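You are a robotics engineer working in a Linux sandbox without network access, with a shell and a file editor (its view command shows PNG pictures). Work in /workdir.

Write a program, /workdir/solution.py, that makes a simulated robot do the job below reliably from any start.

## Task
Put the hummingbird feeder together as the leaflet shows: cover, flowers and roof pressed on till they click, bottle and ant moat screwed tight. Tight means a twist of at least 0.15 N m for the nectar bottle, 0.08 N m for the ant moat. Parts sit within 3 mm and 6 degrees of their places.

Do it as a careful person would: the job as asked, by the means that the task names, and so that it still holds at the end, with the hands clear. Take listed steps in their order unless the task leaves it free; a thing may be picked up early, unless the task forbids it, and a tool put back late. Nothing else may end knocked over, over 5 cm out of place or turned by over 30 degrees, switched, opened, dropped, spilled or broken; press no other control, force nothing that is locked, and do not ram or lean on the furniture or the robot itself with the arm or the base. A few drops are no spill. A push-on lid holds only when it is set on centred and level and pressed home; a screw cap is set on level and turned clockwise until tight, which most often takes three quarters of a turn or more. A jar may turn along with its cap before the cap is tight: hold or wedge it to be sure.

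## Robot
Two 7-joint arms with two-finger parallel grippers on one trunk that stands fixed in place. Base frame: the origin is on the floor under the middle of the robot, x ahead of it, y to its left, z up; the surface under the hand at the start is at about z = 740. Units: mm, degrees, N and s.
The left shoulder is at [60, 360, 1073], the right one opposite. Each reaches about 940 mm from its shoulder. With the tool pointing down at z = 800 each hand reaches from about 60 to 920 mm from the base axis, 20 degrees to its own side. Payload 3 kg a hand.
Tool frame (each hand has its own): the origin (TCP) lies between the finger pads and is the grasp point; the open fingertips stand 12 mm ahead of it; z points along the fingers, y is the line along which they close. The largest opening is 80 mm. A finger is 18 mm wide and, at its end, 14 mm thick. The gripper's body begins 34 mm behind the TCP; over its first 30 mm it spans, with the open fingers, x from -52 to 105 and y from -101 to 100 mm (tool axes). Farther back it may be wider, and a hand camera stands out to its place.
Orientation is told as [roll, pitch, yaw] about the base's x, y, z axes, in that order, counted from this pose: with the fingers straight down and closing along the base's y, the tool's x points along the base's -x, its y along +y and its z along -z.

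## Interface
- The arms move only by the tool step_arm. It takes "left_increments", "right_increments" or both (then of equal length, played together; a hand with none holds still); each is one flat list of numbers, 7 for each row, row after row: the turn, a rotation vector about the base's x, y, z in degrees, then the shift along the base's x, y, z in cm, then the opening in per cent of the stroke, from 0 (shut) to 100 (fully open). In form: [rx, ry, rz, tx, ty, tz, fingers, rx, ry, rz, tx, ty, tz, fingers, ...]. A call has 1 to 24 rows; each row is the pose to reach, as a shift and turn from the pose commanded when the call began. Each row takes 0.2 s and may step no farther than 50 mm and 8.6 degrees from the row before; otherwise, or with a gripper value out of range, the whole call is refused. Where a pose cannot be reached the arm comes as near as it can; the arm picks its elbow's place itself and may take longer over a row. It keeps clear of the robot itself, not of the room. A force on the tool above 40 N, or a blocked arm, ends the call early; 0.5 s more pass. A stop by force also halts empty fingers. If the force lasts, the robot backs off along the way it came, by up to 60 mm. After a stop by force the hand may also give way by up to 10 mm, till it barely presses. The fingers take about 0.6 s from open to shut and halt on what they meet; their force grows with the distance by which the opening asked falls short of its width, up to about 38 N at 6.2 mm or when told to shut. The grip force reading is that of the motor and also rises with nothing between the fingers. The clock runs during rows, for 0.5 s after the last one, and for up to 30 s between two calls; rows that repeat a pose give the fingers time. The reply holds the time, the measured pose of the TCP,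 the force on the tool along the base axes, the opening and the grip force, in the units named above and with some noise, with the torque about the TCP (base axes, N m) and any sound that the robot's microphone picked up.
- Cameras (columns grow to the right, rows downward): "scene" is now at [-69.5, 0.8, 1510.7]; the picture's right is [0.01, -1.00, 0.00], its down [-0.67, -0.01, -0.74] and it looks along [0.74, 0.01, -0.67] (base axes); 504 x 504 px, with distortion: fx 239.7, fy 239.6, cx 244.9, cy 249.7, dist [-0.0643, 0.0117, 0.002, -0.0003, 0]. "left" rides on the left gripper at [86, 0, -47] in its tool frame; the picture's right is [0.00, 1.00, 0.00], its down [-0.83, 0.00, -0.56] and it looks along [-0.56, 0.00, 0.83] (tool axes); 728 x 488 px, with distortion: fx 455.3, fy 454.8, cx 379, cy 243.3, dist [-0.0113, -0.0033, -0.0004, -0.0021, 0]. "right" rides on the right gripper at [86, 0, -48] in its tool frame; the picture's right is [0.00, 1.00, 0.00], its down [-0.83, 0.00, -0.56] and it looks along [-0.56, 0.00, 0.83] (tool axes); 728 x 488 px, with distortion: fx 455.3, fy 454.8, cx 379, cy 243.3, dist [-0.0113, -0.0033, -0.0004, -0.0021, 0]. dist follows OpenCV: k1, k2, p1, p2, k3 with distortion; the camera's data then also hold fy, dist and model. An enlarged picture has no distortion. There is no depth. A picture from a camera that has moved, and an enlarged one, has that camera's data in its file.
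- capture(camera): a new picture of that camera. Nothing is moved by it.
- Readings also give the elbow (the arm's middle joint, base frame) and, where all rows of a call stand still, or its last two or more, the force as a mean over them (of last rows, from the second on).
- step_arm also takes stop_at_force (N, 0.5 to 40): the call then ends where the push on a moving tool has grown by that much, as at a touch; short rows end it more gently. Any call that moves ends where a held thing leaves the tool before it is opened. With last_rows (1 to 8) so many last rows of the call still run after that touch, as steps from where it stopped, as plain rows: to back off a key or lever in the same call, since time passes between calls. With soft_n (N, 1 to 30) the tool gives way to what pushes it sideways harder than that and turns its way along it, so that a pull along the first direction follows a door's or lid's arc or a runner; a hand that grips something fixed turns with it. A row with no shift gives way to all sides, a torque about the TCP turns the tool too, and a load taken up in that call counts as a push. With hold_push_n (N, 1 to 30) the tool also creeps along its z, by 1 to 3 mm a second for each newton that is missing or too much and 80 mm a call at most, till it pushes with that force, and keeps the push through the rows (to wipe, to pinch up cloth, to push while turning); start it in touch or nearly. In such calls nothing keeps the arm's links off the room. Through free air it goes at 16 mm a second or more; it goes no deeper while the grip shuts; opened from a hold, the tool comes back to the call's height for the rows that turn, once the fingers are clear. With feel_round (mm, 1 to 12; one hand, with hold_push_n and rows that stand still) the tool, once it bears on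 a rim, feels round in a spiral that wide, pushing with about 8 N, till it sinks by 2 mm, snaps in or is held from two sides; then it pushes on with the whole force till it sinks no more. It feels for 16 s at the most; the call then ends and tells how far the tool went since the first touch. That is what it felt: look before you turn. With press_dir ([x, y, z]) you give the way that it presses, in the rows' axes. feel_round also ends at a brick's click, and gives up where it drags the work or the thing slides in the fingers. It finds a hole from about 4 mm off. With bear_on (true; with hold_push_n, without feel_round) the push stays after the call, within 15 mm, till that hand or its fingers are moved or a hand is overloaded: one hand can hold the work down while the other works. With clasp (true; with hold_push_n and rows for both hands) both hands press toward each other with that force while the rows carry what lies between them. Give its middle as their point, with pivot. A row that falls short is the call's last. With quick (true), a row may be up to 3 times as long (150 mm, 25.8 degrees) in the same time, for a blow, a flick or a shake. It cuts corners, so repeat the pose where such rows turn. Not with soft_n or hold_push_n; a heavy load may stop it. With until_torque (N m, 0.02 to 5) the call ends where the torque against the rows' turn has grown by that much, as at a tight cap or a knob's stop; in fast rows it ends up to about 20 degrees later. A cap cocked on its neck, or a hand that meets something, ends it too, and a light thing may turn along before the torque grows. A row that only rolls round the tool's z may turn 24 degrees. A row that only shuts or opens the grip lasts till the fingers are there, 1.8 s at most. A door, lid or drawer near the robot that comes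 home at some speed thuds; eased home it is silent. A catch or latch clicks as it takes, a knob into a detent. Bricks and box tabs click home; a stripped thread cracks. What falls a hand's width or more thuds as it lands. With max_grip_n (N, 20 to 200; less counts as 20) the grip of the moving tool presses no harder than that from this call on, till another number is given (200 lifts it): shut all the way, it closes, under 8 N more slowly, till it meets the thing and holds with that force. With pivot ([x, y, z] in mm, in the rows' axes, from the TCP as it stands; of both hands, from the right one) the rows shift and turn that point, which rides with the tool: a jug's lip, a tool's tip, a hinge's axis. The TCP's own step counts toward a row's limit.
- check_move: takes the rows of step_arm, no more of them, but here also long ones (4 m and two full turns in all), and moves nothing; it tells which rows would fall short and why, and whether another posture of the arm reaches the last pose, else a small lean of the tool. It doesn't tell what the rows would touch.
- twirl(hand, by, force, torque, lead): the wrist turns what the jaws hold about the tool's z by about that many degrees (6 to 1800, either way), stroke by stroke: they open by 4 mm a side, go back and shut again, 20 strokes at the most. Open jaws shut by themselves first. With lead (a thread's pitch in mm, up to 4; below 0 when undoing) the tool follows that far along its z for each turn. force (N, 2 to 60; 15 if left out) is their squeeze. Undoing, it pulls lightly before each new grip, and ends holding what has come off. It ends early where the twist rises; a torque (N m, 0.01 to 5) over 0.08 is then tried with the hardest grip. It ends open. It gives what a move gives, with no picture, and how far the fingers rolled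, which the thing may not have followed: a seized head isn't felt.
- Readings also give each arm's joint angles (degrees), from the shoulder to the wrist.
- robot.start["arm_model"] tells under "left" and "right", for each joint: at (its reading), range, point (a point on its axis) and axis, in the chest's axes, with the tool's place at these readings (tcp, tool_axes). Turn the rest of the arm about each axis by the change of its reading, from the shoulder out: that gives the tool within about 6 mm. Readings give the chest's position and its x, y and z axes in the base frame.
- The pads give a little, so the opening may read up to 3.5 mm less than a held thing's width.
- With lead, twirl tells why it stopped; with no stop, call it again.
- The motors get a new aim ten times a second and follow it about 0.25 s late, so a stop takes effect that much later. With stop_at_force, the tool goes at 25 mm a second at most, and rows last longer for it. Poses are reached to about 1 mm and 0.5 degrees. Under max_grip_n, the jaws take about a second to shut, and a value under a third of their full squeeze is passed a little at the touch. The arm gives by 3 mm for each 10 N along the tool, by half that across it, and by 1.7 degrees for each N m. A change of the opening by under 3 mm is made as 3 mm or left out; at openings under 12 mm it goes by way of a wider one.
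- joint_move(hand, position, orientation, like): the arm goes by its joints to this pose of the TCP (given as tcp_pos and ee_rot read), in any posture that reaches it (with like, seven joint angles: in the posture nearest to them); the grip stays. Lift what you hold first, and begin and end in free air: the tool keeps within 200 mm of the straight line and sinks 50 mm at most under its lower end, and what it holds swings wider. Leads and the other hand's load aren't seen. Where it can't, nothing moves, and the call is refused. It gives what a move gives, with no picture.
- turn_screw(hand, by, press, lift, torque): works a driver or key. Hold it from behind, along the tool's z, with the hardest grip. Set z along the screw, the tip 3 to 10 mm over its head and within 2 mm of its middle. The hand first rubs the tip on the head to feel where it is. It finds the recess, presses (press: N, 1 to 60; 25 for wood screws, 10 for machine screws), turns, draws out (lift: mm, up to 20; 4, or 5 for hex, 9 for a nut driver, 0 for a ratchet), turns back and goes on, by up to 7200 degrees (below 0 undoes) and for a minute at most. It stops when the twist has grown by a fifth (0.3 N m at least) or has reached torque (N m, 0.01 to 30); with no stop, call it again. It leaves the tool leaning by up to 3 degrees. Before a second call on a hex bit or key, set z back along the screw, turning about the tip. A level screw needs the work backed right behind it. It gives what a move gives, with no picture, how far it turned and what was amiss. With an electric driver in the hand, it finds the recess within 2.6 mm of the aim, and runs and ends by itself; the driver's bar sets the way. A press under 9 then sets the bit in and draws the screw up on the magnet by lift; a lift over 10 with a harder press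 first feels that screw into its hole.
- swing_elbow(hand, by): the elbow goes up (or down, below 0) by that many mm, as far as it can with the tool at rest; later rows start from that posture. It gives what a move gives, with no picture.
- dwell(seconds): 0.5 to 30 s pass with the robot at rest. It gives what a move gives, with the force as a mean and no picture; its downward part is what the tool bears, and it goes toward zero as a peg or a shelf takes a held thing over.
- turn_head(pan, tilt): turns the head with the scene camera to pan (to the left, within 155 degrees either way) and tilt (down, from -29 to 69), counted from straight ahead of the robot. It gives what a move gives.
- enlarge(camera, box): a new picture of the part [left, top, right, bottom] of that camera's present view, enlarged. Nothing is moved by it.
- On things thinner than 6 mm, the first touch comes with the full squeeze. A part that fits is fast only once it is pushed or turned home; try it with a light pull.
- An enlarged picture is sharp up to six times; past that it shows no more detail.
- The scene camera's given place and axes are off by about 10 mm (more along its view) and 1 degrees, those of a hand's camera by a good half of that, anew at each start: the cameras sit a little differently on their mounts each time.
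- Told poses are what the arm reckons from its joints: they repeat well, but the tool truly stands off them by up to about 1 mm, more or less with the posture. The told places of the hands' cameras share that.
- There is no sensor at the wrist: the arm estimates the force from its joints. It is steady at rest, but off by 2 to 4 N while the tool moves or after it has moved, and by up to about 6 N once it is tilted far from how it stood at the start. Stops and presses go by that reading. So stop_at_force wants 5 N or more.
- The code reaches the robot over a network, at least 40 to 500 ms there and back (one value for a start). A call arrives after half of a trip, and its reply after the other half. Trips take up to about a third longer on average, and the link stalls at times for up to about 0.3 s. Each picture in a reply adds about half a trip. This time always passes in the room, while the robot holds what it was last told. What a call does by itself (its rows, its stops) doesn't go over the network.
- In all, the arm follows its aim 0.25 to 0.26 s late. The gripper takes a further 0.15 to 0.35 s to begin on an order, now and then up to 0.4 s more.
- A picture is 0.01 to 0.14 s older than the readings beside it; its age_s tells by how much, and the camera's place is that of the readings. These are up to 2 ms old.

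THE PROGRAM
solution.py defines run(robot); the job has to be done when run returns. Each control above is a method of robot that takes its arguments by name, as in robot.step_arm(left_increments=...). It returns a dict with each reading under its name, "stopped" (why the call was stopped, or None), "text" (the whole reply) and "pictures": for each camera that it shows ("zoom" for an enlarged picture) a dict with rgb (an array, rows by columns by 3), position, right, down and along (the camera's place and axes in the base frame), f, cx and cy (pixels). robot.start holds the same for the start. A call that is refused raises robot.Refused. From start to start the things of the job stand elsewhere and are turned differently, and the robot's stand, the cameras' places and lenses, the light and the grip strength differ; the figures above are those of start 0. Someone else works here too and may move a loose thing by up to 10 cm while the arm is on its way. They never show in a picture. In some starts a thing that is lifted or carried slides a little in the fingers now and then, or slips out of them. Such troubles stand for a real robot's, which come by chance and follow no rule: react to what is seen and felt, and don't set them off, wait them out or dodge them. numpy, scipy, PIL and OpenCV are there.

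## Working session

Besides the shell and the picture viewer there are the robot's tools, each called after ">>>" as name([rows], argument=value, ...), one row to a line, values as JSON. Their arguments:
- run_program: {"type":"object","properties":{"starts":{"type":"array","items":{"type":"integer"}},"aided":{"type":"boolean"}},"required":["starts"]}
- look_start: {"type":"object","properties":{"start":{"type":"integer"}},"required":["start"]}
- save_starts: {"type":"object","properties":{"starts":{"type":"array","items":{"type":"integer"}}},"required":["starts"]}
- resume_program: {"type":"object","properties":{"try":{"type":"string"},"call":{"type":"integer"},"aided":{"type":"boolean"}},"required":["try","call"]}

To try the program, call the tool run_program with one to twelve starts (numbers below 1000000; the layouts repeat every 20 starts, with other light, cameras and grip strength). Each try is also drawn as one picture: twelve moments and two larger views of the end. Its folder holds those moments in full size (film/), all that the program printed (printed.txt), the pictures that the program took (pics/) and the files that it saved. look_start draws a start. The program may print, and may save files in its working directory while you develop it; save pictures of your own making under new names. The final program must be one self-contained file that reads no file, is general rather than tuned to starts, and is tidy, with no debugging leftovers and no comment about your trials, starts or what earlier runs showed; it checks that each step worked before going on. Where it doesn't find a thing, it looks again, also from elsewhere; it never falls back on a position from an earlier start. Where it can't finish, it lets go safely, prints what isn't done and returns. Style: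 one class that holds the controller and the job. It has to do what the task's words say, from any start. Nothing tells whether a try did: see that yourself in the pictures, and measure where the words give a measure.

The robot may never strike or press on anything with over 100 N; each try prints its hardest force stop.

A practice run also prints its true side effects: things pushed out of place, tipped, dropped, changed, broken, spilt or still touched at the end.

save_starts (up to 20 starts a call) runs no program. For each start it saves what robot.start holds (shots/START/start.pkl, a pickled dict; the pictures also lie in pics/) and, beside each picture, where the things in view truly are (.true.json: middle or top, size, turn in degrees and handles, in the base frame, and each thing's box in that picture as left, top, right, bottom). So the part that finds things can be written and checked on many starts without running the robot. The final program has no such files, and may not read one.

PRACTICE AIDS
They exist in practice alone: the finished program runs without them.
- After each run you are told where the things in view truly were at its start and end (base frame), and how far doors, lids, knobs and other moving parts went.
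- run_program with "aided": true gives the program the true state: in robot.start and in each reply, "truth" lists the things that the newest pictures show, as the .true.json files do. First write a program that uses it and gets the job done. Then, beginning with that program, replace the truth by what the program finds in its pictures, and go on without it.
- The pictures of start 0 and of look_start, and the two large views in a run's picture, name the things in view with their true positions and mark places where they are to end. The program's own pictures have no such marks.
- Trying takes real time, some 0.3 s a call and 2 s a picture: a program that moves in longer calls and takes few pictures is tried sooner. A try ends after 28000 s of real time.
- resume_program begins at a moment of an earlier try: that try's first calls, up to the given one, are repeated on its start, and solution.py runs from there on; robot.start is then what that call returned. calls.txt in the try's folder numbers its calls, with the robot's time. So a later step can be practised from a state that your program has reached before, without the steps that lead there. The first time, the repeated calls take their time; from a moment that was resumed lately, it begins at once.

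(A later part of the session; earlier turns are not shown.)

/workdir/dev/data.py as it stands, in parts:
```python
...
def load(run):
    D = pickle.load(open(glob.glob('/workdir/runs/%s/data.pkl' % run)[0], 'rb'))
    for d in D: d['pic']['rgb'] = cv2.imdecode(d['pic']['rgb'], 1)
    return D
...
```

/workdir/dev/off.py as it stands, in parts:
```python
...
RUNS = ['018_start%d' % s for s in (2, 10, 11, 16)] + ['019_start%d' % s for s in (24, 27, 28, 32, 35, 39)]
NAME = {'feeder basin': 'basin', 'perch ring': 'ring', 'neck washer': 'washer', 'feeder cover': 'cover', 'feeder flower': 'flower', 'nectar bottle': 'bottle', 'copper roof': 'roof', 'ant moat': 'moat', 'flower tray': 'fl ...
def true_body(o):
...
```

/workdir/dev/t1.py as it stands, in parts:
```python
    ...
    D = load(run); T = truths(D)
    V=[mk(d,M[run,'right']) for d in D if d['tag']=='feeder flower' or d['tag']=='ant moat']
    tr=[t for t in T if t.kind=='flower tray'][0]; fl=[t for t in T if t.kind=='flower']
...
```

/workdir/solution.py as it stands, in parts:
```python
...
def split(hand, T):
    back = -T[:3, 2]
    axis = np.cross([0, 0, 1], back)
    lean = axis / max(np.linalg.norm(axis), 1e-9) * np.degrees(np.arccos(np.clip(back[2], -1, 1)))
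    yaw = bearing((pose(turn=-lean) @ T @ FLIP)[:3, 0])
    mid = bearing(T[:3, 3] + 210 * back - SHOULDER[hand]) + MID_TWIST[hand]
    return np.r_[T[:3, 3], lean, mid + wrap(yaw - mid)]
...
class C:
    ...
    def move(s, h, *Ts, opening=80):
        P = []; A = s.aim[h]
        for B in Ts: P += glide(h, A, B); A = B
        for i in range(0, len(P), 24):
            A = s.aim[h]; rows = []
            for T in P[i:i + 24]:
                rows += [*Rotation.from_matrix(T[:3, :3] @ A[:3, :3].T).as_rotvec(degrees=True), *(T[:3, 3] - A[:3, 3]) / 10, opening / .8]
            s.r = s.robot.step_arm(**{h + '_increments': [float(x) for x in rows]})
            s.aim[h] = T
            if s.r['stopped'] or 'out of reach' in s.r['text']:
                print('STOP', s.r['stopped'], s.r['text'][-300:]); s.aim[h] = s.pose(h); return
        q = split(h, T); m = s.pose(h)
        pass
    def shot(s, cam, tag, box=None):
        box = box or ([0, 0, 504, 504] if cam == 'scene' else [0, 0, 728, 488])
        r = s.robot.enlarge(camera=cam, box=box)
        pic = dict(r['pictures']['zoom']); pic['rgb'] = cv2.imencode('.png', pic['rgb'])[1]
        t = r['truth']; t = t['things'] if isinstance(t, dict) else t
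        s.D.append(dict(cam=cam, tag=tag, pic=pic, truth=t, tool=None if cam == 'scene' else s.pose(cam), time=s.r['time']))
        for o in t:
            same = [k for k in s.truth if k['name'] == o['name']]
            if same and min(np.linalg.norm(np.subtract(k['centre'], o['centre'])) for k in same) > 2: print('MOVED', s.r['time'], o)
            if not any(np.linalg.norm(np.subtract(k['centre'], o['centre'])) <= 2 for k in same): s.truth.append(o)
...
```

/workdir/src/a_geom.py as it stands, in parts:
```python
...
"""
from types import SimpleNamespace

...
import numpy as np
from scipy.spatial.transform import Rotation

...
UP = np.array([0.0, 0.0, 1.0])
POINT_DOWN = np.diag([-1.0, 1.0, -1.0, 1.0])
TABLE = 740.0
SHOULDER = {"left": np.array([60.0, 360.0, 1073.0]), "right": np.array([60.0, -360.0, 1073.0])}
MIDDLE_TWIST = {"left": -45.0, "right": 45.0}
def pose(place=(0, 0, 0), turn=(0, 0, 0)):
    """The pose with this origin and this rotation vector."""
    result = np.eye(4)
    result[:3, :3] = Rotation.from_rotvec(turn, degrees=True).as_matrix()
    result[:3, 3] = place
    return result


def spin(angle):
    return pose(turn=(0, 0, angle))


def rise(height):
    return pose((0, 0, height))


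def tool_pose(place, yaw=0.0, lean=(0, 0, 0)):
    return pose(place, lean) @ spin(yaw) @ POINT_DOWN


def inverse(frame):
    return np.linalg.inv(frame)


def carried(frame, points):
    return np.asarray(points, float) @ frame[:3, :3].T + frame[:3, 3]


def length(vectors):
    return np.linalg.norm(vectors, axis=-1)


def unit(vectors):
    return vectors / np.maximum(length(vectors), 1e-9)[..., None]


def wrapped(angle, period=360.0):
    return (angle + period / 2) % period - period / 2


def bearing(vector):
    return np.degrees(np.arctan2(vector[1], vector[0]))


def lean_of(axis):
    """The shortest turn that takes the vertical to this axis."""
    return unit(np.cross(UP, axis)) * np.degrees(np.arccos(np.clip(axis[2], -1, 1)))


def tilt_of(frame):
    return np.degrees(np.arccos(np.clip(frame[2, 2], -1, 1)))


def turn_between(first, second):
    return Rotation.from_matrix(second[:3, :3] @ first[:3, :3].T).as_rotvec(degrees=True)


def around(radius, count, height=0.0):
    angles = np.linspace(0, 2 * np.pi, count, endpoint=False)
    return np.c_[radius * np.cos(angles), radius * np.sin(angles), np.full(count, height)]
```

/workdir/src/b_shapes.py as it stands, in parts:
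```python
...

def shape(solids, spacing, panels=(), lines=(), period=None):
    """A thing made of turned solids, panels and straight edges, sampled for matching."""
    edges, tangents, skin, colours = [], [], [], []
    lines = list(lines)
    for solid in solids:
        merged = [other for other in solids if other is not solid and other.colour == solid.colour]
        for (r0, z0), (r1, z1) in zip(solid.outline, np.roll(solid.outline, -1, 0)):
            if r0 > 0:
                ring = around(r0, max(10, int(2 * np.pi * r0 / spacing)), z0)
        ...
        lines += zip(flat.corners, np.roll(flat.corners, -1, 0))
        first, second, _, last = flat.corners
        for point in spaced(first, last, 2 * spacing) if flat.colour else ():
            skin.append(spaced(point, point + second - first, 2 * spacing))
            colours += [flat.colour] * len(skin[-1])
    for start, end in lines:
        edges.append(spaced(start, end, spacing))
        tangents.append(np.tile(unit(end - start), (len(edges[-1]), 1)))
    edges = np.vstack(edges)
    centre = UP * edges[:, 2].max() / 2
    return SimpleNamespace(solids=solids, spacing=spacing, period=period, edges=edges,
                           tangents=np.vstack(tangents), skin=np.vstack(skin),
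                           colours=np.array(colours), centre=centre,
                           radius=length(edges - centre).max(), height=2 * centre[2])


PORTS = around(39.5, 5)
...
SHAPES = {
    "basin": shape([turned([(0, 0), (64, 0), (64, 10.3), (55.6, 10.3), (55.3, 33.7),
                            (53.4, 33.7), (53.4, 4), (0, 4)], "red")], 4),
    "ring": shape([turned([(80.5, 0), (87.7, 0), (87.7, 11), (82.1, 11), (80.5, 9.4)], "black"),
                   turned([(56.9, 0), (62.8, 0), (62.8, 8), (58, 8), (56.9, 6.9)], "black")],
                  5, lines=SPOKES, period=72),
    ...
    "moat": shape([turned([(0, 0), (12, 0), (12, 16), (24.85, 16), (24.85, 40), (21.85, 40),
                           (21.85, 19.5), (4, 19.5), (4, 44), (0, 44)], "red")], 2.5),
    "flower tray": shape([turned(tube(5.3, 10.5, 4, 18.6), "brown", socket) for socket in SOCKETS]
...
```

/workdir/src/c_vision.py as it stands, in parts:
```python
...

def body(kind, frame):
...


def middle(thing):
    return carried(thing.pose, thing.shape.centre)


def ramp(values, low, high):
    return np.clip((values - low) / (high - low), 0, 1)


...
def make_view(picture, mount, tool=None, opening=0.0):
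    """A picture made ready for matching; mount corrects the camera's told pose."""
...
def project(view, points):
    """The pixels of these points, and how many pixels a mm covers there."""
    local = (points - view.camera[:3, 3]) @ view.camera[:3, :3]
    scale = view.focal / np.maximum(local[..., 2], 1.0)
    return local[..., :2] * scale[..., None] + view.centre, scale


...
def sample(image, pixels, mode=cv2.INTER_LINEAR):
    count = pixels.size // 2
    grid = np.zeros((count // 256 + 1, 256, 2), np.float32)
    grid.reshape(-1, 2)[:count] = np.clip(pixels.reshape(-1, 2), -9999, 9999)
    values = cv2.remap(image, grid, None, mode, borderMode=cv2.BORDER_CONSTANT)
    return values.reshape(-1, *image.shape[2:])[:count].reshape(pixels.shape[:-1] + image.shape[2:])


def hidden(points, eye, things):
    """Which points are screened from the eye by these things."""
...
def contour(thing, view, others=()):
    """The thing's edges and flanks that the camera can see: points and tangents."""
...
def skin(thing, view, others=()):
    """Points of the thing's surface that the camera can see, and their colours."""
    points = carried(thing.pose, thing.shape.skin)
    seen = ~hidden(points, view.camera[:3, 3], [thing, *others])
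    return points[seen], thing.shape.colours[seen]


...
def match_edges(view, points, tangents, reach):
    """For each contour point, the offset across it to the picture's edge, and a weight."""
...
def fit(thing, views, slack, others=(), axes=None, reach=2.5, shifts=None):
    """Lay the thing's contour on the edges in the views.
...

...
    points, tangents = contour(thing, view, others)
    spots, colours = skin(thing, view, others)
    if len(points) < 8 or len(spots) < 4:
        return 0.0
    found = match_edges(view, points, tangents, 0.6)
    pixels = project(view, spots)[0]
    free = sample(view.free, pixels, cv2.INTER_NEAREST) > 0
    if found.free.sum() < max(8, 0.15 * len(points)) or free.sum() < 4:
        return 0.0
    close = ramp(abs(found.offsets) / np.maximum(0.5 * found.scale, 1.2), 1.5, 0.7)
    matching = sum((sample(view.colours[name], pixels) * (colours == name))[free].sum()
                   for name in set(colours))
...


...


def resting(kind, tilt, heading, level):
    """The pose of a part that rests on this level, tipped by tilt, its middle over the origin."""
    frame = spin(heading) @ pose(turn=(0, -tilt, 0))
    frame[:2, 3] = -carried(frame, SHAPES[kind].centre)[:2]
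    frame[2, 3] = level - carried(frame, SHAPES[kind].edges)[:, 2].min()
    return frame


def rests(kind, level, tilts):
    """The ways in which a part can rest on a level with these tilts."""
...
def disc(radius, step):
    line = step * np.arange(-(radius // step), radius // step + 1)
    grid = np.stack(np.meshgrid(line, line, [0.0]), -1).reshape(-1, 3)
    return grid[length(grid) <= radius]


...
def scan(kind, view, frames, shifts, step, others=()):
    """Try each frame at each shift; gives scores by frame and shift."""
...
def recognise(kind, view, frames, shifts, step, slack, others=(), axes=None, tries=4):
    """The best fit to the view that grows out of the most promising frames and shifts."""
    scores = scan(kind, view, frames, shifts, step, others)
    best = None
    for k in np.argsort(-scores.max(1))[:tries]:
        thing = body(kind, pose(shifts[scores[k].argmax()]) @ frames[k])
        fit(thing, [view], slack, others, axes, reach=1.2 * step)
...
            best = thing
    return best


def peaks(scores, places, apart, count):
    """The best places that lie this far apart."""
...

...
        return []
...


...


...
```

```bash
cd /workdir; python3 - <<'E'
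p='/workdir/src/b_shapes.py'; s=open(p).read()
s=s.replace("def shape(solids, spacing, panels=(), lines=(), period=None):","def shape(solids, spacing, panels=(), lines=(), period=None, extras=()):")
s=s.replace('''    edges = np.vstack(edges)
    centre = UP * edges[:, 2].max() / 2
    return SimpleNamespace(solids=solids, spacing=spacing, period=period, edges=edges,
                           tangents=np.vstack(tangents), skin=np.vstack(skin),
                           colours=np.array(colours), centre=centre,
                           radius=length(edges - centre).max(), height=2 * centre[2])
''','''    bulk = np.vstack([*edges, *skin, *extras])
    edges = np.vstack(edges)
    centre = UP * edges[:, 2].max() / 2
    return SimpleNamespace(solids=solids, spacing=spacing, period=period, edges=edges,
                           tangents=np.vstack(tangents), skin=np.vstack(skin), bulk=bulk,
                           colours=np.array(colours), centre=centre, height=bulk[:, 2].max(),
                           radius=length(edges - centre).max(), girth=length(edges[:, :2]).max())
''')
s=s.replace('''(4, 19.5), (4, 44), (0, 44)], "red")], 2.5),''','''(4, 19.5), (4, 44), (0, 44)], "red")], 2.5,
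                  extras=[around(10, 12, 53), around(5, 8, 62)]),''')
open(p,'w').write(s)

p='/workdir/src/c_vision.py'; s=open(p).read()
a=s.index('def agreement('); b=s.index('def resting(')
s=s[:a]+'''def merit(thing, view, others=()):
    """How well the view bears the thing out by its edges and colours, from 0 to 1."""
    points, tangents = contour(thing, view, others)
    spots, colours = skin(thing, view, others)
    if len(points) < 8 or len(spots) < 4:
        return 0.0
    found = match_edges(view, points, tangents, 0.6)
    pixels = project(view, spots)[0]
    free = sample(view.free, pixels, cv2.INTER_NEAREST) > 0
    if found.free.sum() < max(8, 0.15 * len(points)) or free.sum() < 4:
        return 0.0
    close = ramp(abs(found.offsets) / np.maximum(0.5 * found.scale, 1.2), 1.5, 0.7)
    matching = sum((sample(view.colours[name], pixels) * (colours == name))[free].sum()
                   for name in set(colours))
    return (np.sqrt(found.weights) * close).sum() / found.free.sum() * np.sqrt(matching / free.sum())


def exposure(thing, view, others=()):
    """The share of the thing's contour that is in the picture and not behind others."""
    points = contour(thing, view)[0]
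    free = sample(view.free, project(view, points)[0], cv2.INTER_NEAREST) > 0
    return np.sum(~hidden(points[free], view.camera[:3, 3], others)) / max(len(points), 1)


'''+s[b:]
s=s.replace('''        thing.edges, thing.tint = agreement(thing, view, others)
        if best is None or thing.edges * thing.tint > best.edges * best.tint:
''','''        thing.merit = merit(thing, view, others)
        if best is None or thing.merit > best.merit:
''')
s=s.replace('''def body(kind, frame):
    return SimpleNamespace(kind=kind, shape=SHAPES[kind], pose=frame)
''','''def body(kind, frame):
    return SimpleNamespace(kind=kind, shape=SHAPES[kind], pose=frame, merit=0.0, fitted=False)
''')
s+='''def candidates(kind, view, level, tilts, count, others):
    """The likeliest poses of this kind of thing anywhere in the view."""
    model = SHAPES[kind]
    step = np.clip(model.radius / 12, 3, 9)
    grid = np.stack(np.meshgrid(np.arange(200, 1050, step), np.arange(-650, 900, step), [0.0]), -1)
    grid = grid[sample(view.free, project(view, grid + level * UP)[0], cv2.INTER_NEAREST) > 0]
    if not len(grid):
        return []
    scores = scan(kind, view, rests(kind, level, (0,)), grid, step).max(0)
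    return [recognise(kind, view, rests(kind, level, tilts), place + disc(3 * step, step / 2),
                      step / 2, resting_slack(kind), others, tries=3)
            for place in peaks(scores, grid, min(model.radius, 60), count)]


def resting_slack(kind):
    return [9, 9, 0.1, 0.01, 0.01, 5] if kind in FURNISHINGS else [6, 6, 4, 3, 3, 10]


def uprighted(frame):
    return pose(frame[:3, 3], -lean_of(frame[:3, 2])) @ pose(-frame[:3, 3]) @ frame


'''
open(p,'w').write(s)
E
cat > src/d_plan.py <<'E'
# ------------------------------------------------------------------ planning


def facts(**values):
    defaults = dict(base=None, seat=0.0, rim=0.0, depths=(0,), tilts=(0,), stand=4.0, count=1,
                    squeeze=0.0, push=0.0)
    return SimpleNamespace(**{**defaults, **values})


# base, seat: the part that it goes on, and its height on that part when home.
# entry, touch: its heights over the seat where it can first be hit, and where it comes to rest.
# grip, rim, depths: where the pads take it. width, openings, squeeze: the jaws' gaps for that.
# tilts, stand: how it can lie, and about how far over the table. push: the force to fit it with.
PARTS = {
    "basin": facts(entry=12, touch=0, grip=28, rim=54.4, width=2.2, openings=(26,), stand=0),
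    "ring": facts(base="basin", seat=10.5, entry=23.5, touch=0, grip=13, rim=85, depths=(0, 3),
                  width=6.8, openings=(13.5,), stand=9),
    "cover": facts(base="basin", seat=28, entry=6, touch=1.3, grip=27, depths=(2.5,), width=38.8,
                   openings=(56,), push=29),
    "bottle": facts(base="cover", seat=19, entry=17, touch=9, grip=110, depths=(3,), width=55.2,
                    openings=(74,), tilts=(0, 90), push=28),
    "roof": facts(base="bottle", seat=118, entry=10, touch=1.3, grip=28, depths=(5.5,), width=25.7,
                  openings=(44,), tilts=(0, 130), push=29),
    "moat": facts(base="roof", seat=34, entry=12, touch=3, grip=28, depths=(8,), width=49.7,
                  openings=(66,), tilts=(0, 51, 90), push=12),
    "washer": facts(base="cover", seat=14.5, entry=26, touch=19, grip=14.5, width=23.5,
                    openings=(42,), squeeze=23.5, stand=9),
    "flower": facts(base="cover", seat=8, entry=9, touch=1, grip=15.4, depths=(4, 6, 8, 10),
                    width=28.6, openings=(40, 35), tilts=(0, 49), count=5, push=27),
}
FURNISHINGS = dict.fromkeys(("leaflet", "perch tray", "flower tray"), facts(stand=0))
THINGS = {**PARTS, **FURNISHINGS}
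STROKE = 252.0  # three and a half fifths of a turn, so that a feeder turning along shows it


def easy_yaw(hand, place):
    """The yaw at which the wrist is in the middle of its travel."""
    return bearing(place - SHOULDER[hand]) + MIDDLE_TWIST[hand]


def wrist_of(tool):
    return carried(tool, (0, 0, -210))


def slant_of(tool):
    return tilt_of(tool @ POINT_DOWN)


def twist_of(hand, tool):
    yaw = bearing(uprighted(tool @ POINT_DOWN)[:3, 0])
    return wrapped(yaw - easy_yaw(hand, wrist_of(tool)))


def stretch_of(hand, tool):
    x, y, z = (wrist_of(tool) - SHOULDER[hand]) @ tool[:3, :3]
    return np.hypot(z, np.hypot(x, y) - 88)


def reachable(hand, tool):
    return 265 <= stretch_of(hand, tool) <= 700 and abs(twist_of(hand, tool)) <= 135 - slant_of(tool)


def glide(hand, start, end, step=45.0):
    """Eased poses from start to end, turning the way that the wrist can go."""
    first, last = (np.r_[tool[:3, 3], lean_of(-tool[:3, 2]),
                         easy_yaw(hand, wrist_of(tool)) + twist_of(hand, tool)]
                   for tool in (start, end))
    change = last - first
    rows = max(length(change[:3]) / step, (length(change[3:6]) + abs(change[6])) / 8)
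    if length(change) < 0.05:
        return []
    shares = np.cumsum([1, 1] if rows < 1 else [0.3, 0.7, *[1] * int(rows - 1), 0.7, 0.3])
    return [tool_pose(values[:3], values[6], values[3:6])
            for values in first + np.outer(shares / shares[-1], change)]


def hand_boxes(opening, load=None):
    """Boxes in the tool frame round the hand, its cameras, its fingers and what it holds."""
    boxes = [((-32, -103, -115), (32, 103, -34)), ((-53, -50, -88), (-28, 50, -46)),
             ((30, -20, -102), (112, 20, -46)), ((-46, -46, -160), (46, 90, -108)),
             ((-110, -110, -320), (110, 110, -150))]
    for x, inner, outer, back, front in ((9, 0, 14.5, -7, 12.5), (10, 3, 21, -16, -7),
                                         (11, 3, 28, -34, -16)):
        boxes += [((-x, side * (opening / 2 + inner), back), (x, side * (opening / 2 + outer), front))
                  for side in (-1, 1)]
    if load is not None:
        boxes.append((load.min(0), load.max(0)))
    boxes = np.array(boxes, float)
    return boxes.mean(1), abs(boxes[:, 1] - boxes[:, 0]) / 2


def clearance(tool, boxes, points, most=30.0):
    """The least gap from the boxes to these points and to the table, told up to most."""
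    centres, halves = boxes
    lowest = tool[2, 3] + (centres @ tool[2, :3] - halves @ abs(tool[2, :3])).min()
    local = (points[points[:, 2] > lowest - most] - tool[:3, 3]) @ tool[:3, :3]
    excess = abs(local[length(local[:, :2]) < 260, None] - centres) - halves
    gaps = length(np.maximum(excess, 0)) + np.minimum(excess.max(2), 0)
    return min(gaps.min(initial=most), lowest - TABLE)


def tightness(gap):
    """The cost of working with so little room."""
    return np.inf if gap < -0.5 else 0.4 * max(5 - gap, 0) ** 2


def grips(thing):
    """The tool's poses in the part's frame for taking hold of it, each with a cost."""
    part = PARTS[thing.kind]
    if tilt_of(thing.pose) < 8:
        angles, pitches = np.arange(0, 360, 9 if part.rim else 18), [0]
    else:
        skews = np.add.outer([0, 180], [0, -12, 12, -24, 24]).ravel()
        angles, pitches = bearing(thing.pose[2]) + skews, range(-48, 49, 6)
    for angle, pitch, depth, side in product(angles, pitches, part.depths, {part.rim, -part.rim}):
        grip = spin(angle) @ pose((0, side, part.grip), (0, pitch, 0)) @ rise(depth) @ POINT_DOWN
        slant = slant_of(thing.pose @ grip)
        across_petals = thing.kind == "flower" and abs(wrapped(angle, 36)) < 9
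        if slant < 50:
            yield grip, (0.7 * (depth - part.depths[0]) + (slant ** 2 + pitch ** 2) / 150
                         + 1.5 * across_petals)


def placing(hand, kind, grip, seat, points, near=None):
    """The best turn about the seat's axis for setting a part on with this grip, and its cost."""
    part = PARTS[kind]
    boxes = hand_boxes(part.width + 9)
    wanted = STROKE / 2 + 4 if kind in ("bottle", "moat") else 0
    choices = []
    for turn in range(0, 360, 6):
        tool = seat @ spin(turn) @ rise(part.touch + 2) @ grip
        if reachable(hand, tool) and reachable(hand, rise(part.entry + 50) @ tool):
            cost = abs(twist_of(hand, tool) - wanted) / (10 if wanted else 100)
            choices.append((cost + (0 if near is None else length(turn_between(near, tool)) / 30),
                            turn, tool))
    best = SimpleNamespace(cost=np.inf)
    for cost, turn, tool in sorted(choices, key=lambda choice: choice[0]):
        if cost < best.cost:
            cost += tightness(clearance(tool, boxes, points, 5))
        if cost < best.cost:
            best = SimpleNamespace(cost=cost, tool=seat @ spin(turn) @ grip)
    return best


E
cat > src/e_job.py <<'E'
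# ----------------------------------------------------------------------- job

PARKED = {"left": tool_pose((380, 600, 1050)), "right": tool_pose((380, -520, 1050))}
LOOKOUTS = [
    {"left": tool_pose((450, 400, 1150)), "right": tool_pose((360, -140, 1150))},
    {"left": tool_pose((560, 250, 1130), -90), "right": tool_pose((520, -260, 1130), 90)},
    {"left": tool_pose((540, 520, 1120), -160), "right": tool_pose((560, 0, 1120), 170)},
]
CALIBRATION = [(-130, (0, 0, 130), 0), (-45, (-30, 40, 190), 0), (45, (0, -40, 130), 15),
               (130, (0, 0, 130), 0), (130, (-50, 0, 170), -15)]
SEEN = 0.5  # the least merit at which a picture counts as showing a thing
ATTEMPTS = 7


class FeederAssembly:
    """Drives the arms, keeps track of the things on the table and builds the feeder."""

    def __init__(self, robot):
        self.robot = robot
        self.readings = dict(robot.start)
        self.aim = {hand: self.tool(hand) for hand in SHOULDER}
        self.opening = dict.fromkeys(SHOULDER, 80.0)
        self.mounts = {}
        self.hand = "left"
        self.sounds = ""
        self.things = []
        self.last_seen = {}
        self.surveys = 0
        self.work = None
        self.grip = None
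        self.ports = list(PORTS)

    # -- moving

    def call(self, control, **arguments):
        reply = getattr(self.robot, control)(**arguments)
        self.readings.update(reply)
        self.sounds += f" {reply.get('heard') or ''}"
        return reply

    def tool(self, hand=None):
        hand = hand or self.hand
        frame = pose(self.readings[f"{hand}_tcp_pos"])
        frame[:3, :3] = Rotation.from_euler("xyz", self.readings[f"{hand}_ee_rot"], True).as_matrix()
        return frame @ POINT_DOWN

    def play(self, poses, **options):
        """Send the poses to the working arm as rows; tells whether it went through them all."""
        hand = self.hand
        for first in range(0, len(poses), 21):
            rows = []
            for goal in poses[first:first + 21]:
                rows += [*turn_between(self.aim[hand], goal), *(goal - self.aim[hand])[:3, 3] / 10,
                         self.opening[hand] / 0.8]
            reply = self.call("step_arm", **{f"{hand}_increments": list(map(float, rows))}, **options)
            if reply["stopped"] or "out of reach" in reply["text"]:
                self.aim[hand] = self.tool()
                return False
            self.aim[hand] = goal
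        return True

    def move(self, *goals, step=45.0):
        """Go through free air, then correct the reckoning of the commanded pose."""
        corners = [self.tool(), *goals]
        poses = [tool for start, end in zip(corners, goals)
                 for tool in glide(self.hand, start, end, step)]
        if not self.play(poses):
            raise RuntimeError("the arm was stopped on its way")
        aim, tool = self.aim[self.hand], self.tool()
        shift, turn = (tool - aim)[:3, 3], turn_between(aim, tool)
        share = 1.0 if length(shift) > 1.3 or length(turn) > 0.9 else 0.3
        self.aim[self.hand] = pose(aim[:3, 3] + share * shift, share * turn) @ pose(-aim[:3, 3]) @ aim

    def lift(self, height):
        self.move(rise(height) @ self.tool(), step=15.0)

    def use(self, hand):
        """Make this the working hand, with the other out of its way."""
        if hand != self.hand:
            self.travel(PARKED[self.hand])
            self.hand = hand

    def boxes(self):
        if self.grip is None:
            return hand_boxes(self.opening[self.hand])
        return hand_boxes(PARTS[self.work.kind].width, carried(inverse(self.grip), self.work.shape.bulk))

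    def obstacles(self, but=None):
        held = None if self.grip is None else self.work
        return np.vstack([np.zeros((0, 3))] + [carried(thing.pose, thing.shape.bulk) for thing
                                               in self.things if thing is not but and thing is not held])

    def travel(self, goal):
        """Go to the goal on the lowest way that clears everything."""
        start, boxes, points = self.tool(), self.boxes(), self.obstacles()
        far = length((goal - start)[:2, 3]) > 120 and self.grip is None
        for level in np.arange(900 if far else min(start[2, 3], goal[2, 3]), 1150, 12):
            corners = [rise(max(level - tool[2, 3], 0)) @ tool for tool in (start, goal)]
            if all(clearance(tool, boxes, points, 16) > 15 for tool in glide(self.hand, *corners, 20)):
                break
        self.move(*corners, goal)

    def feel(self, goal, step):
        """Creep to the goal until something is touched; gives the distance that is left."""
        for _ in range(2):
            start = self.tool()
            if self.play(glide(self.hand, start, goal, step), stop_at_force=7):
                break
            if length((goal - self.tool())[:3, 3]) < 4.5:
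                break
        return length((goal - self.tool())[:3, 3])

    def jaws(self, opening):
        self.opening[self.hand] = opening
        self.play([self.aim[self.hand]])

    def push(self, force, turn=0.0, axis=None):
        """Press along the tool with this force, turning about the upright through axis if asked."""
        aim = self.aim[self.hand]
        pivot = aim[:3, 3] if axis is None else axis
        poses = [aim] * (4 if turn else 12) + [
            pose(pivot, (0, 0, angle)) @ pose(-pivot) @ aim
            for angle in np.linspace(0, turn, int(np.ceil(abs(turn) / 8.4)) + 1)[1:]]
        pressed = self.play(poses, hold_push_n=force)
        if pressed:
            tool = self.tool()
            self.aim[self.hand] = tool @ rise(0.52 * force)  # the arm gives by that much
            self.play([tool @ rise(0.26 * force), tool @ rise(0.5)])
        return pressed

    def holds(self):
        width = self.readings[f"{self.hand}_grip_width"]
        return width > 0.4 and abs(width - PARTS[self.work.kind].width) < 4

    def release(self):
        self.grip = None
        self.jaws(min(PARTS[self.work.kind].width + 9, PARTS[self.work.kind].openings[0]))

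    # -- seeing

    def look(self):
        rows, columns = self.robot.start["pictures"][self.hand]["rgb"].shape[:2]
        picture = self.call("enlarge", camera=self.hand, box=[0, 0, columns, rows])["pictures"]["zoom"]
        if self.grip is not None:
            self.work.pose = self.tool() @ inverse(self.grip)
        return make_view(picture, self.mounts.get(self.hand, np.eye(4)), self.tool(),
                         self.readings[f"{self.hand}_grip_width"])

    def look_from(self, goal):
        """Take a picture from the nearest pose to the goal that is in reach and clear."""
        boxes, points = self.boxes(), self.obstacles()
        for _ in range(80):
            outward = unit((goal[:3, 3] - SHOULDER[self.hand]) * [1, 1, 0])
            stretch = stretch_of(self.hand, goal)
            if not 270 < stretch < 695:
                goal = pose(outward * (8 if stretch < 400 else -8)) @ goal
            elif clearance(goal, boxes, points) < 25:
                goal = rise(10) @ goal
        self.travel(goal)
        return self.look()

    def look_at(self, place, height, twist=None):
        """Take a picture straight down on this place."""
        twist = np.clip(twist_of(self.hand, self.tool()), -125, 125) if twist is None else twist
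        return self.look_from(tool_pose(place + height * UP, easy_yaw(self.hand, place) + twist)
                              @ pose((-30, 0, 0)))

    def around_of(self, thing):
        """The other things that may hide a part of this one."""
        return [other for other in self.things if other is not thing and other.shape.solids
                and length((other.pose - thing.pose)[:2, 3]) < other.shape.girth + thing.shape.girth + 120]

    def loose(self, kind):
        return [thing for thing in self.things if thing.kind == kind and not thing.fitted]

    def fitted(self, kind):
        return next(thing for thing in self.things if thing.fitted
                    and thing.kind.replace("crown", "cover") == kind)

    def missing(self, kind):
        return THINGS[kind].count - sum(thing.kind.replace("crown", "cover") == kind
                                        for thing in self.things) - self.absorbed(kind)

    def absorbed(self, kind):
        return 5 * (kind == "flower" and any(thing.kind == "crown" for thing in self.things))

    def forget(self, thing):
        self.things = [other for other in self.things if other is not thing]
        self.last_seen[thing.kind] = middle(thing)

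    def observe(self, thing, view, radius=12.0):
        """Find a loose thing again near its place; tells whether the view shows it."""
        others, centre = self.around_of(thing), middle(thing) * [1, 1, 0]
        frames = [pose(-centre) @ thing.pose]
        if thing.kind in PARTS:
            level = carried(thing.pose, thing.shape.edges)[:, 2].min()
            frames += rests(thing.kind, level, PARTS[thing.kind].tilts)
        step = np.clip(thing.shape.radius / 20, 1.5, 4)
        found = recognise(thing.kind, view, frames, centre + disc(radius, step), step,
                          resting_slack(thing.kind), others, tries=3)
        if found.merit >= SEEN:
            thing.pose, thing.merit = found.pose, found.merit
            self.refine(thing, [view])
        return found.merit >= SEEN

    def refine(self, thing, views):
        slack = resting_slack(thing.kind)
        if tilt_of(thing.pose) < 5:
            thing.pose, slack[3:5] = uprighted(thing.pose), (0.01, 0.01)
        fit(thing, views, slack, self.around_of(thing), reach=1.5)

    def review(self, views, things, radius=12.0):
        """Check loose things in the view that shows each best, and forget those that are gone."""
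        for thing in things:
            shares = [exposure(thing, view, self.around_of(thing)) for view in views]
            if not thing.fitted and max(shares) > 0.3:
                if not self.observe(thing, views[np.argmax(shares)], radius) and max(shares) > 0.7:
                    self.forget(thing)

    def discover(self, views, least):
        """Search the views for whatever is missing."""
        for kind, known in THINGS.items():
            count = self.missing(kind)
            found = [thing for view in views if count for thing in candidates(
                kind, view, TABLE + known.stand, known.tilts, known.count + 2, self.things)]
            for thing in sorted(found, key=lambda thing: tilt_of(thing.pose) / 900 - thing.merit):
                if self.missing(kind) and thing.merit >= least and not self.overlaps(thing):
                    self.things.append(thing)

    def overlaps(self, thing):
        return any((other.kind in PARTS or other.fitted) == (thing.kind in PARTS)
                   and length((middle(other) - middle(thing))[:2])
                   < 0.65 * (other.shape.girth + thing.shape.girth) for other in self.things)

    def survey(self):
        """Look over the whole table with both hands, each time from other places."""
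        lookouts, views = LOOKOUTS[self.surveys % len(LOOKOUTS)], []
        for hand in sorted(lookouts, key=lambda hand: hand != self.hand):
            self.use(hand)
            self.opening[hand] = 80.0
            self.travel(lookouts[hand])
            views.append(self.look())
        self.surveys += 1
        self.review(views, list(self.things), 28.0)
        self.discover(views, 0.45)

    def search(self, kind):
        """Look for a missing part round where it was last seen, then everywhere."""
        for twist in (None, -90, 90) if kind in self.last_seen else ():
            if self.missing(kind):
                self.discover([self.look_at(self.last_seen[kind], 240, twist)], 0.6)
        for _ in LOOKOUTS:
            if self.missing(kind):
                self.survey()
        if not self.loose(kind):
            raise RuntimeError(f"no {kind} is to be seen")

    def calibrate(self, basin):
        """Work out how the working hand's camera sits on its mount, from views of the basin."""
        top, others = carried(basin.pose, 34 * UP), self.around_of(basin)
        basin.pose, views, shifts = pose((*top[:2], TABLE)), [], []
        self.opening[self.hand] = 80.0
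        for twist, offset, pitch in CALIBRATION:
            views.append(self.look_from(pose(top) @ spin(easy_yaw(self.hand, top) + twist)
                                        @ pose(turn=(0, pitch, 0)) @ tool_pose(offset)))
            frames = [rise(height) @ basin.pose for height in range(-12, 13, 3)]
            found = recognise("basin", views[-1], frames, disc(32, 2), 2, [5, 5, 4, 1, 1, 3], others)
            shifts.append((found.pose - basin.pose)[:3, 3])
            if found.merit < 0.6:
                self.forget(basin)
                raise RuntimeError("the basin is not where it was seen")
        mount = fit(basin, views, [10, 10, 1, 0.01, 0.01, 3], others, reach=2, shifts=shifts)
        if min(merit(basin, view, others) for view in views) < 0.6:
            self.forget(basin)
            raise RuntimeError("the views of the basin do not agree")
        self.mounts[self.hand] = mount

    def locate_feeder(self, kind, view, radius=6.0, turned_too=False):
        """Measure one fitted part and shift the whole feeder with it; tells whether it is seen."""
        thing = self.fitted(kind)
        others, place = self.around_of(thing), thing.pose[:3, 3] * [1, 1, 0]
        if radius > 20 or turned_too:
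            others = [other for other in others if not other.fitted or turned_too]
        turns = np.arange(-36, 36, 4) if turned_too and thing.shape.period else [0]
        frames = [pose(-place) @ thing.pose @ spin(turn) for turn in turns]
        step = max(1.5, radius / 40)
        found = recognise(thing.kind, view, frames, place + disc(radius, step), step,
                          [4, 4, 0.3, 0.01, 0.01, 4], others, tries=2)
        if found.merit >= SEEN:
            change = found.pose @ inverse(thing.pose)
            change[2, 3] = 0
            for other in self.things:
                if other.fitted:
                    other.pose = change @ other.pose
        return found.merit >= SEEN

    def find_feeder(self, kind, view):
        """Make sure of the feeder's place, looking round for it if this view does not show it."""
        if self.locate_feeder(kind, view):
            return True
        for twist in (None, -90, 90):
            view = self.look_at(middle(self.fitted(kind)), 260, twist)
            if self.locate_feeder(kind, view, 120.0, turned_too=True):
                return False
        raise RuntimeError("the feeder is not to be seen")

    def locate_held(self, view):
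        """Measure how the part sits in the fingers."""
        work, tool = self.work, self.tool()
        slack = [3, 0.7, 3, 1.5, 5, 8 if work.kind == "flower" else 1.5]
        shifts = disc(10, 1.25)[:, [0, 2, 1]] @ tool[:3, :3].T
        frames = [tool @ pose(turn=(0, pitch, 0)) @ inverse(self.grip) for pitch in range(-24, 25, 6)]
        fit(work, [view], slack, axes=tool, reach=2)
        found = recognise(work.kind, view, frames, shifts, 1.25, slack, axes=tool, tries=2)
        work.merit = merit(work, view)
        if found.merit > work.merit + 0.05:
            work.pose, work.merit = found.pose, found.merit
        if work.merit < 0.35:
            raise RuntimeError(f"the {work.kind} is not to be seen in the fingers")
        self.grip = inverse(work.pose) @ tool

    # -- handling

    def seat(self, kind):
        """Where the part belongs."""
        part = PARTS[kind]
        if part.base is None:
            return pose(self.site)
        offset = self.ports[0] if kind == "flower" else 0 * UP
        return self.fitted(part.base).pose @ pose(offset + part.seat * UP)

    def plan_pick(self, things, hands):
        """The cheapest way for one of the hands to take one of the things and set it on."""
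        options, best, placings = [], SimpleNamespace(cost=np.inf), {}
        for thing, hand in product(things, hands):
            for grip, cost in grips(thing):
                tool = thing.pose @ grip
                if all(reachable(hand, at) for at in (tool, tool @ rise(-110), rise(120) @ tool)):
                    cost += abs(twist_of(hand, tool)) / 90 + stretch_of(hand, tool) / 100
                    cost += length(turn_between(self.tool(), tool)) / 60 if hand == self.hand else 3
                    cost += 2 * (tilt_of(thing.pose) > 8 or thing.pose[2, 3] > TABLE + 5.5)
                    options += [SimpleNamespace(cost=cost + 2 * k, thing=thing, hand=hand, tool=tool,
                                                grip=grip, opening=opening)
                                for k, opening in enumerate(PARTS[thing.kind].openings)]
        points = {id(thing): self.obstacles(thing) for thing in things}
        for option in sorted(options, key=lambda option: option.cost):
            thing, boxes = option.thing, hand_boxes(option.opening)
            own = carried(thing.pose, thing.shape.bulk)
            for cloud, bonus in ((points[id(thing)], 0), (own, 2.5)):
                if option.cost < best.cost:
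                    option.cost += tightness(bonus + min(clearance(option.tool @ rise(-back), boxes,
                                                                   cloud, 5) for back in (0, 15, 35)))
            if option.cost < best.cost:
                key = option.hand, *option.grip[2].round(1)
                if key not in placings:
                    placings[key] = placing(option.hand, thing.kind, option.grip, self.seat(thing.kind),
                                            points[id(thing)]).cost
                option.cost += placings[key]
                best = min(best, option, key=lambda option: option.cost)
        if best.cost == np.inf:
            raise RuntimeError(f"there is no way to take hold of the {things[0].kind}")
        return best

    def fetch(self, kind):
        """Go to a loose part, look at it from high and from low, and lift it."""
        if self.missing(kind):
            self.search(kind)
        plan, views = self.plan_pick(self.loose(kind), self.mounts), []
        thing = plan.thing
        self.use(plan.hand)
        for standoff in (110, 35, 35, 35):
            self.opening[self.hand] = plan.opening
            self.travel(plan.tool @ rise(-standoff))
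            views.append(self.look())
            before = middle(thing)
            if not self.observe(thing, views[-1]):
                self.forget(thing)
                raise RuntimeError(f"the {kind} is not where it was seen")
            if standoff > 50:
                self.review(views, [other for other in self.things if other is not thing and length(
                    (other.pose - thing.pose)[:2, 3]) < other.shape.girth + 110])
            elif length(middle(thing) - before) < 2.5:
                self.refine(thing, views[-2:])
            plan = self.plan_pick([thing], [self.hand])
            above = plan.tool @ rise(-35)
            if length((above - self.tool())[:3, 3]) < 9 and length(turn_between(above, self.tool())) < 10:
                break
        else:
            raise RuntimeError(f"the {kind} does not keep still")
        self.opening[self.hand] = plan.opening
        self.move(above, plan.tool @ rise(-25))
        if self.feel(plan.tool, 4) > 2.5:
            raise RuntimeError(f"the fingers met something at the {kind}")
        self.work = thing
        self.jaws(PARTS[kind].squeeze)
        self.grip = inverse(thing.pose) @ self.tool()
        self.grip = pose(self.grip[:3, 1] * self.off_centre()) @ self.grip
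        if self.holds():
            self.lift(30)
        if not self.holds():
            raise RuntimeError(f"the fingers did not get the {kind}")

    def off_centre(self):
        """How far along the closing line the jaws have drawn the part to their middle."""
        part, side = PARTS[self.work.kind], self.grip[:3, 3] @ self.grip[:3, 1]
        centre = np.sign(side) * (84.1 if self.work.kind == "ring" else part.rim)
        return centre + part.grip * self.grip[2, 1] - side

    def deliver(self, attempt):
        """Carry the held part over its place, measure both, and lower it until it rests."""
        kind, part = self.work.kind, PARTS[self.work.kind]
        hover = rise(part.entry + (85 if kind == "ring" else 45))
        near = None
        for _ in range(4):
            plan = placing(self.hand, kind, self.grip, self.seat(kind), self.obstacles(), near)
            if plan.cost == np.inf:
                raise RuntimeError(f"there is no way to set the {kind} on")
            shift = (hover @ plan.tool - self.tool())[:3, 3]
            if near is not None and length(shift) < 14 and length(turn_between(near, plan.tool)) < 12:
                break
            self.travel(hover @ plan.tool)
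            view, near = self.look(), self.tool()
            if not self.holds():
                raise RuntimeError(f"the {kind} has slipped out")
            self.locate_held(view)
            if part.base and not self.find_feeder(part.base, view):
                near = None
        else:
            raise RuntimeError(f"the {kind} does not come to rest over its place")
        nudge = pose(around(1.0, 3)[attempt % 3] * (attempt > 1))
        self.move(hover @ plan.tool, rise(part.entry + 5) @ nudge @ plan.tool, step=20.0)
        height = self.feel(rise(part.touch - 2.5) @ nudge @ plan.tool, 2) + part.touch - 2.5
        self.work.pose = self.tool() @ inverse(self.grip)
        if not self.holds():
            raise RuntimeError(f"the {kind} has slipped out")
        if height > (part.touch + part.entry) / 2:
            raise RuntimeError(f"the {kind} stops {height:.1f} mm over its place")
        self.work.fitted = True

    def inspect(self, gap=0.0, view=None):
        """Check that the part is on its place, at most gap above it; gives that height."""
        work, part = self.work, PARTS[self.work.kind]
        top = carried(self.seat(work.kind), work.shape.height * UP)
        view = view or self.look_at(top, 170 if part.rim else 105)
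        while part.base and not self.find_feeder(part.base, view):
            view = self.look_at(carried(self.seat(work.kind), work.shape.height * UP), 130)
        seat, others = self.seat(work.kind), self.around_of(work)
        frames = [rise(height) @ seat @ spin(turn) for height in np.arange(0, gap + 1, 2.0)
                  for turn in np.arange(0, work.shape.period or 1, 6 if part.rim else 12)]
        found = recognise(work.kind, view, frames, disc(6, 1), 1.2, [3, 3, 2, 2, 2, 6], others, tries=3)
        x, y, z = (found.pose - seat)[:3, 3]
        if found.merit < SEEN - 0.1 or np.hypot(x, y) > 2.8 or z > gap + 2.5 or tilt_of(found.pose) > 6 + gap:
            work.fitted = False
            raise RuntimeError(f"the {work.kind} is not on its place")
        work.pose = pose((x, y, z if gap else 0)) @ seat @ spin(
            bearing((inverse(seat) @ found.pose)[:3, 0]))
        return z

    def click(self):
        """Press until the part is heard to snap in."""
        for force in (PARTS[self.work.kind].push, 30, 30):
            if "snap" not in self.sounds:
                self.push(force)
        if "snap" not in self.sounds:
            raise RuntimeError(f"the {self.work.kind} does not click")

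    def leave(self):
        if self.grip is not None:
            self.release()
        self.lift(45)

    # -- the steps

    def choose_site(self, basin):
        """A free spot for the feeder that both arms reach well."""
        points = self.obstacles(basin)
        spots = np.stack(np.meshgrid(np.arange(420, 640, 10.0), np.arange(-120, 380, 10.0), [TABLE]),
                         -1).reshape(-1, 3)
        room = [cKDTree(np.vstack([points[points[:, 2] > level, :2], [(0, 9999)]])).query(spots[:, :2])[0]
                - need for level, need in ((0, 95), (TABLE + 75, 140))]
        reach = [730 - length((spots - shoulder)[:, :2]) for shoulder in SHOULDER.values()]
        near = [length((spots - shoulder)[:, :2]) - 350 for shoulder in SHOULDER.values()]
        margin = np.minimum(np.min(room + reach + near, axis=0), 55)
        return spots[np.argmax(margin - 0.03 * length(spots - (480, 60, TABLE)))]

    def stand_basin(self, attempt):
        if self.grip is None and self.missing("basin"):
            self.search("basin")
        if self.grip is None and not self.mounts:
            basin = self.loose("basin")[0]
            self.use(min(SHOULDER, key=lambda hand: length(basin.pose[:3, 3] - SHOULDER[hand])))
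            self.calibrate(basin)
        if self.grip is None:
            basin = self.loose("basin")[0]
            self.site = self.choose_site(basin)
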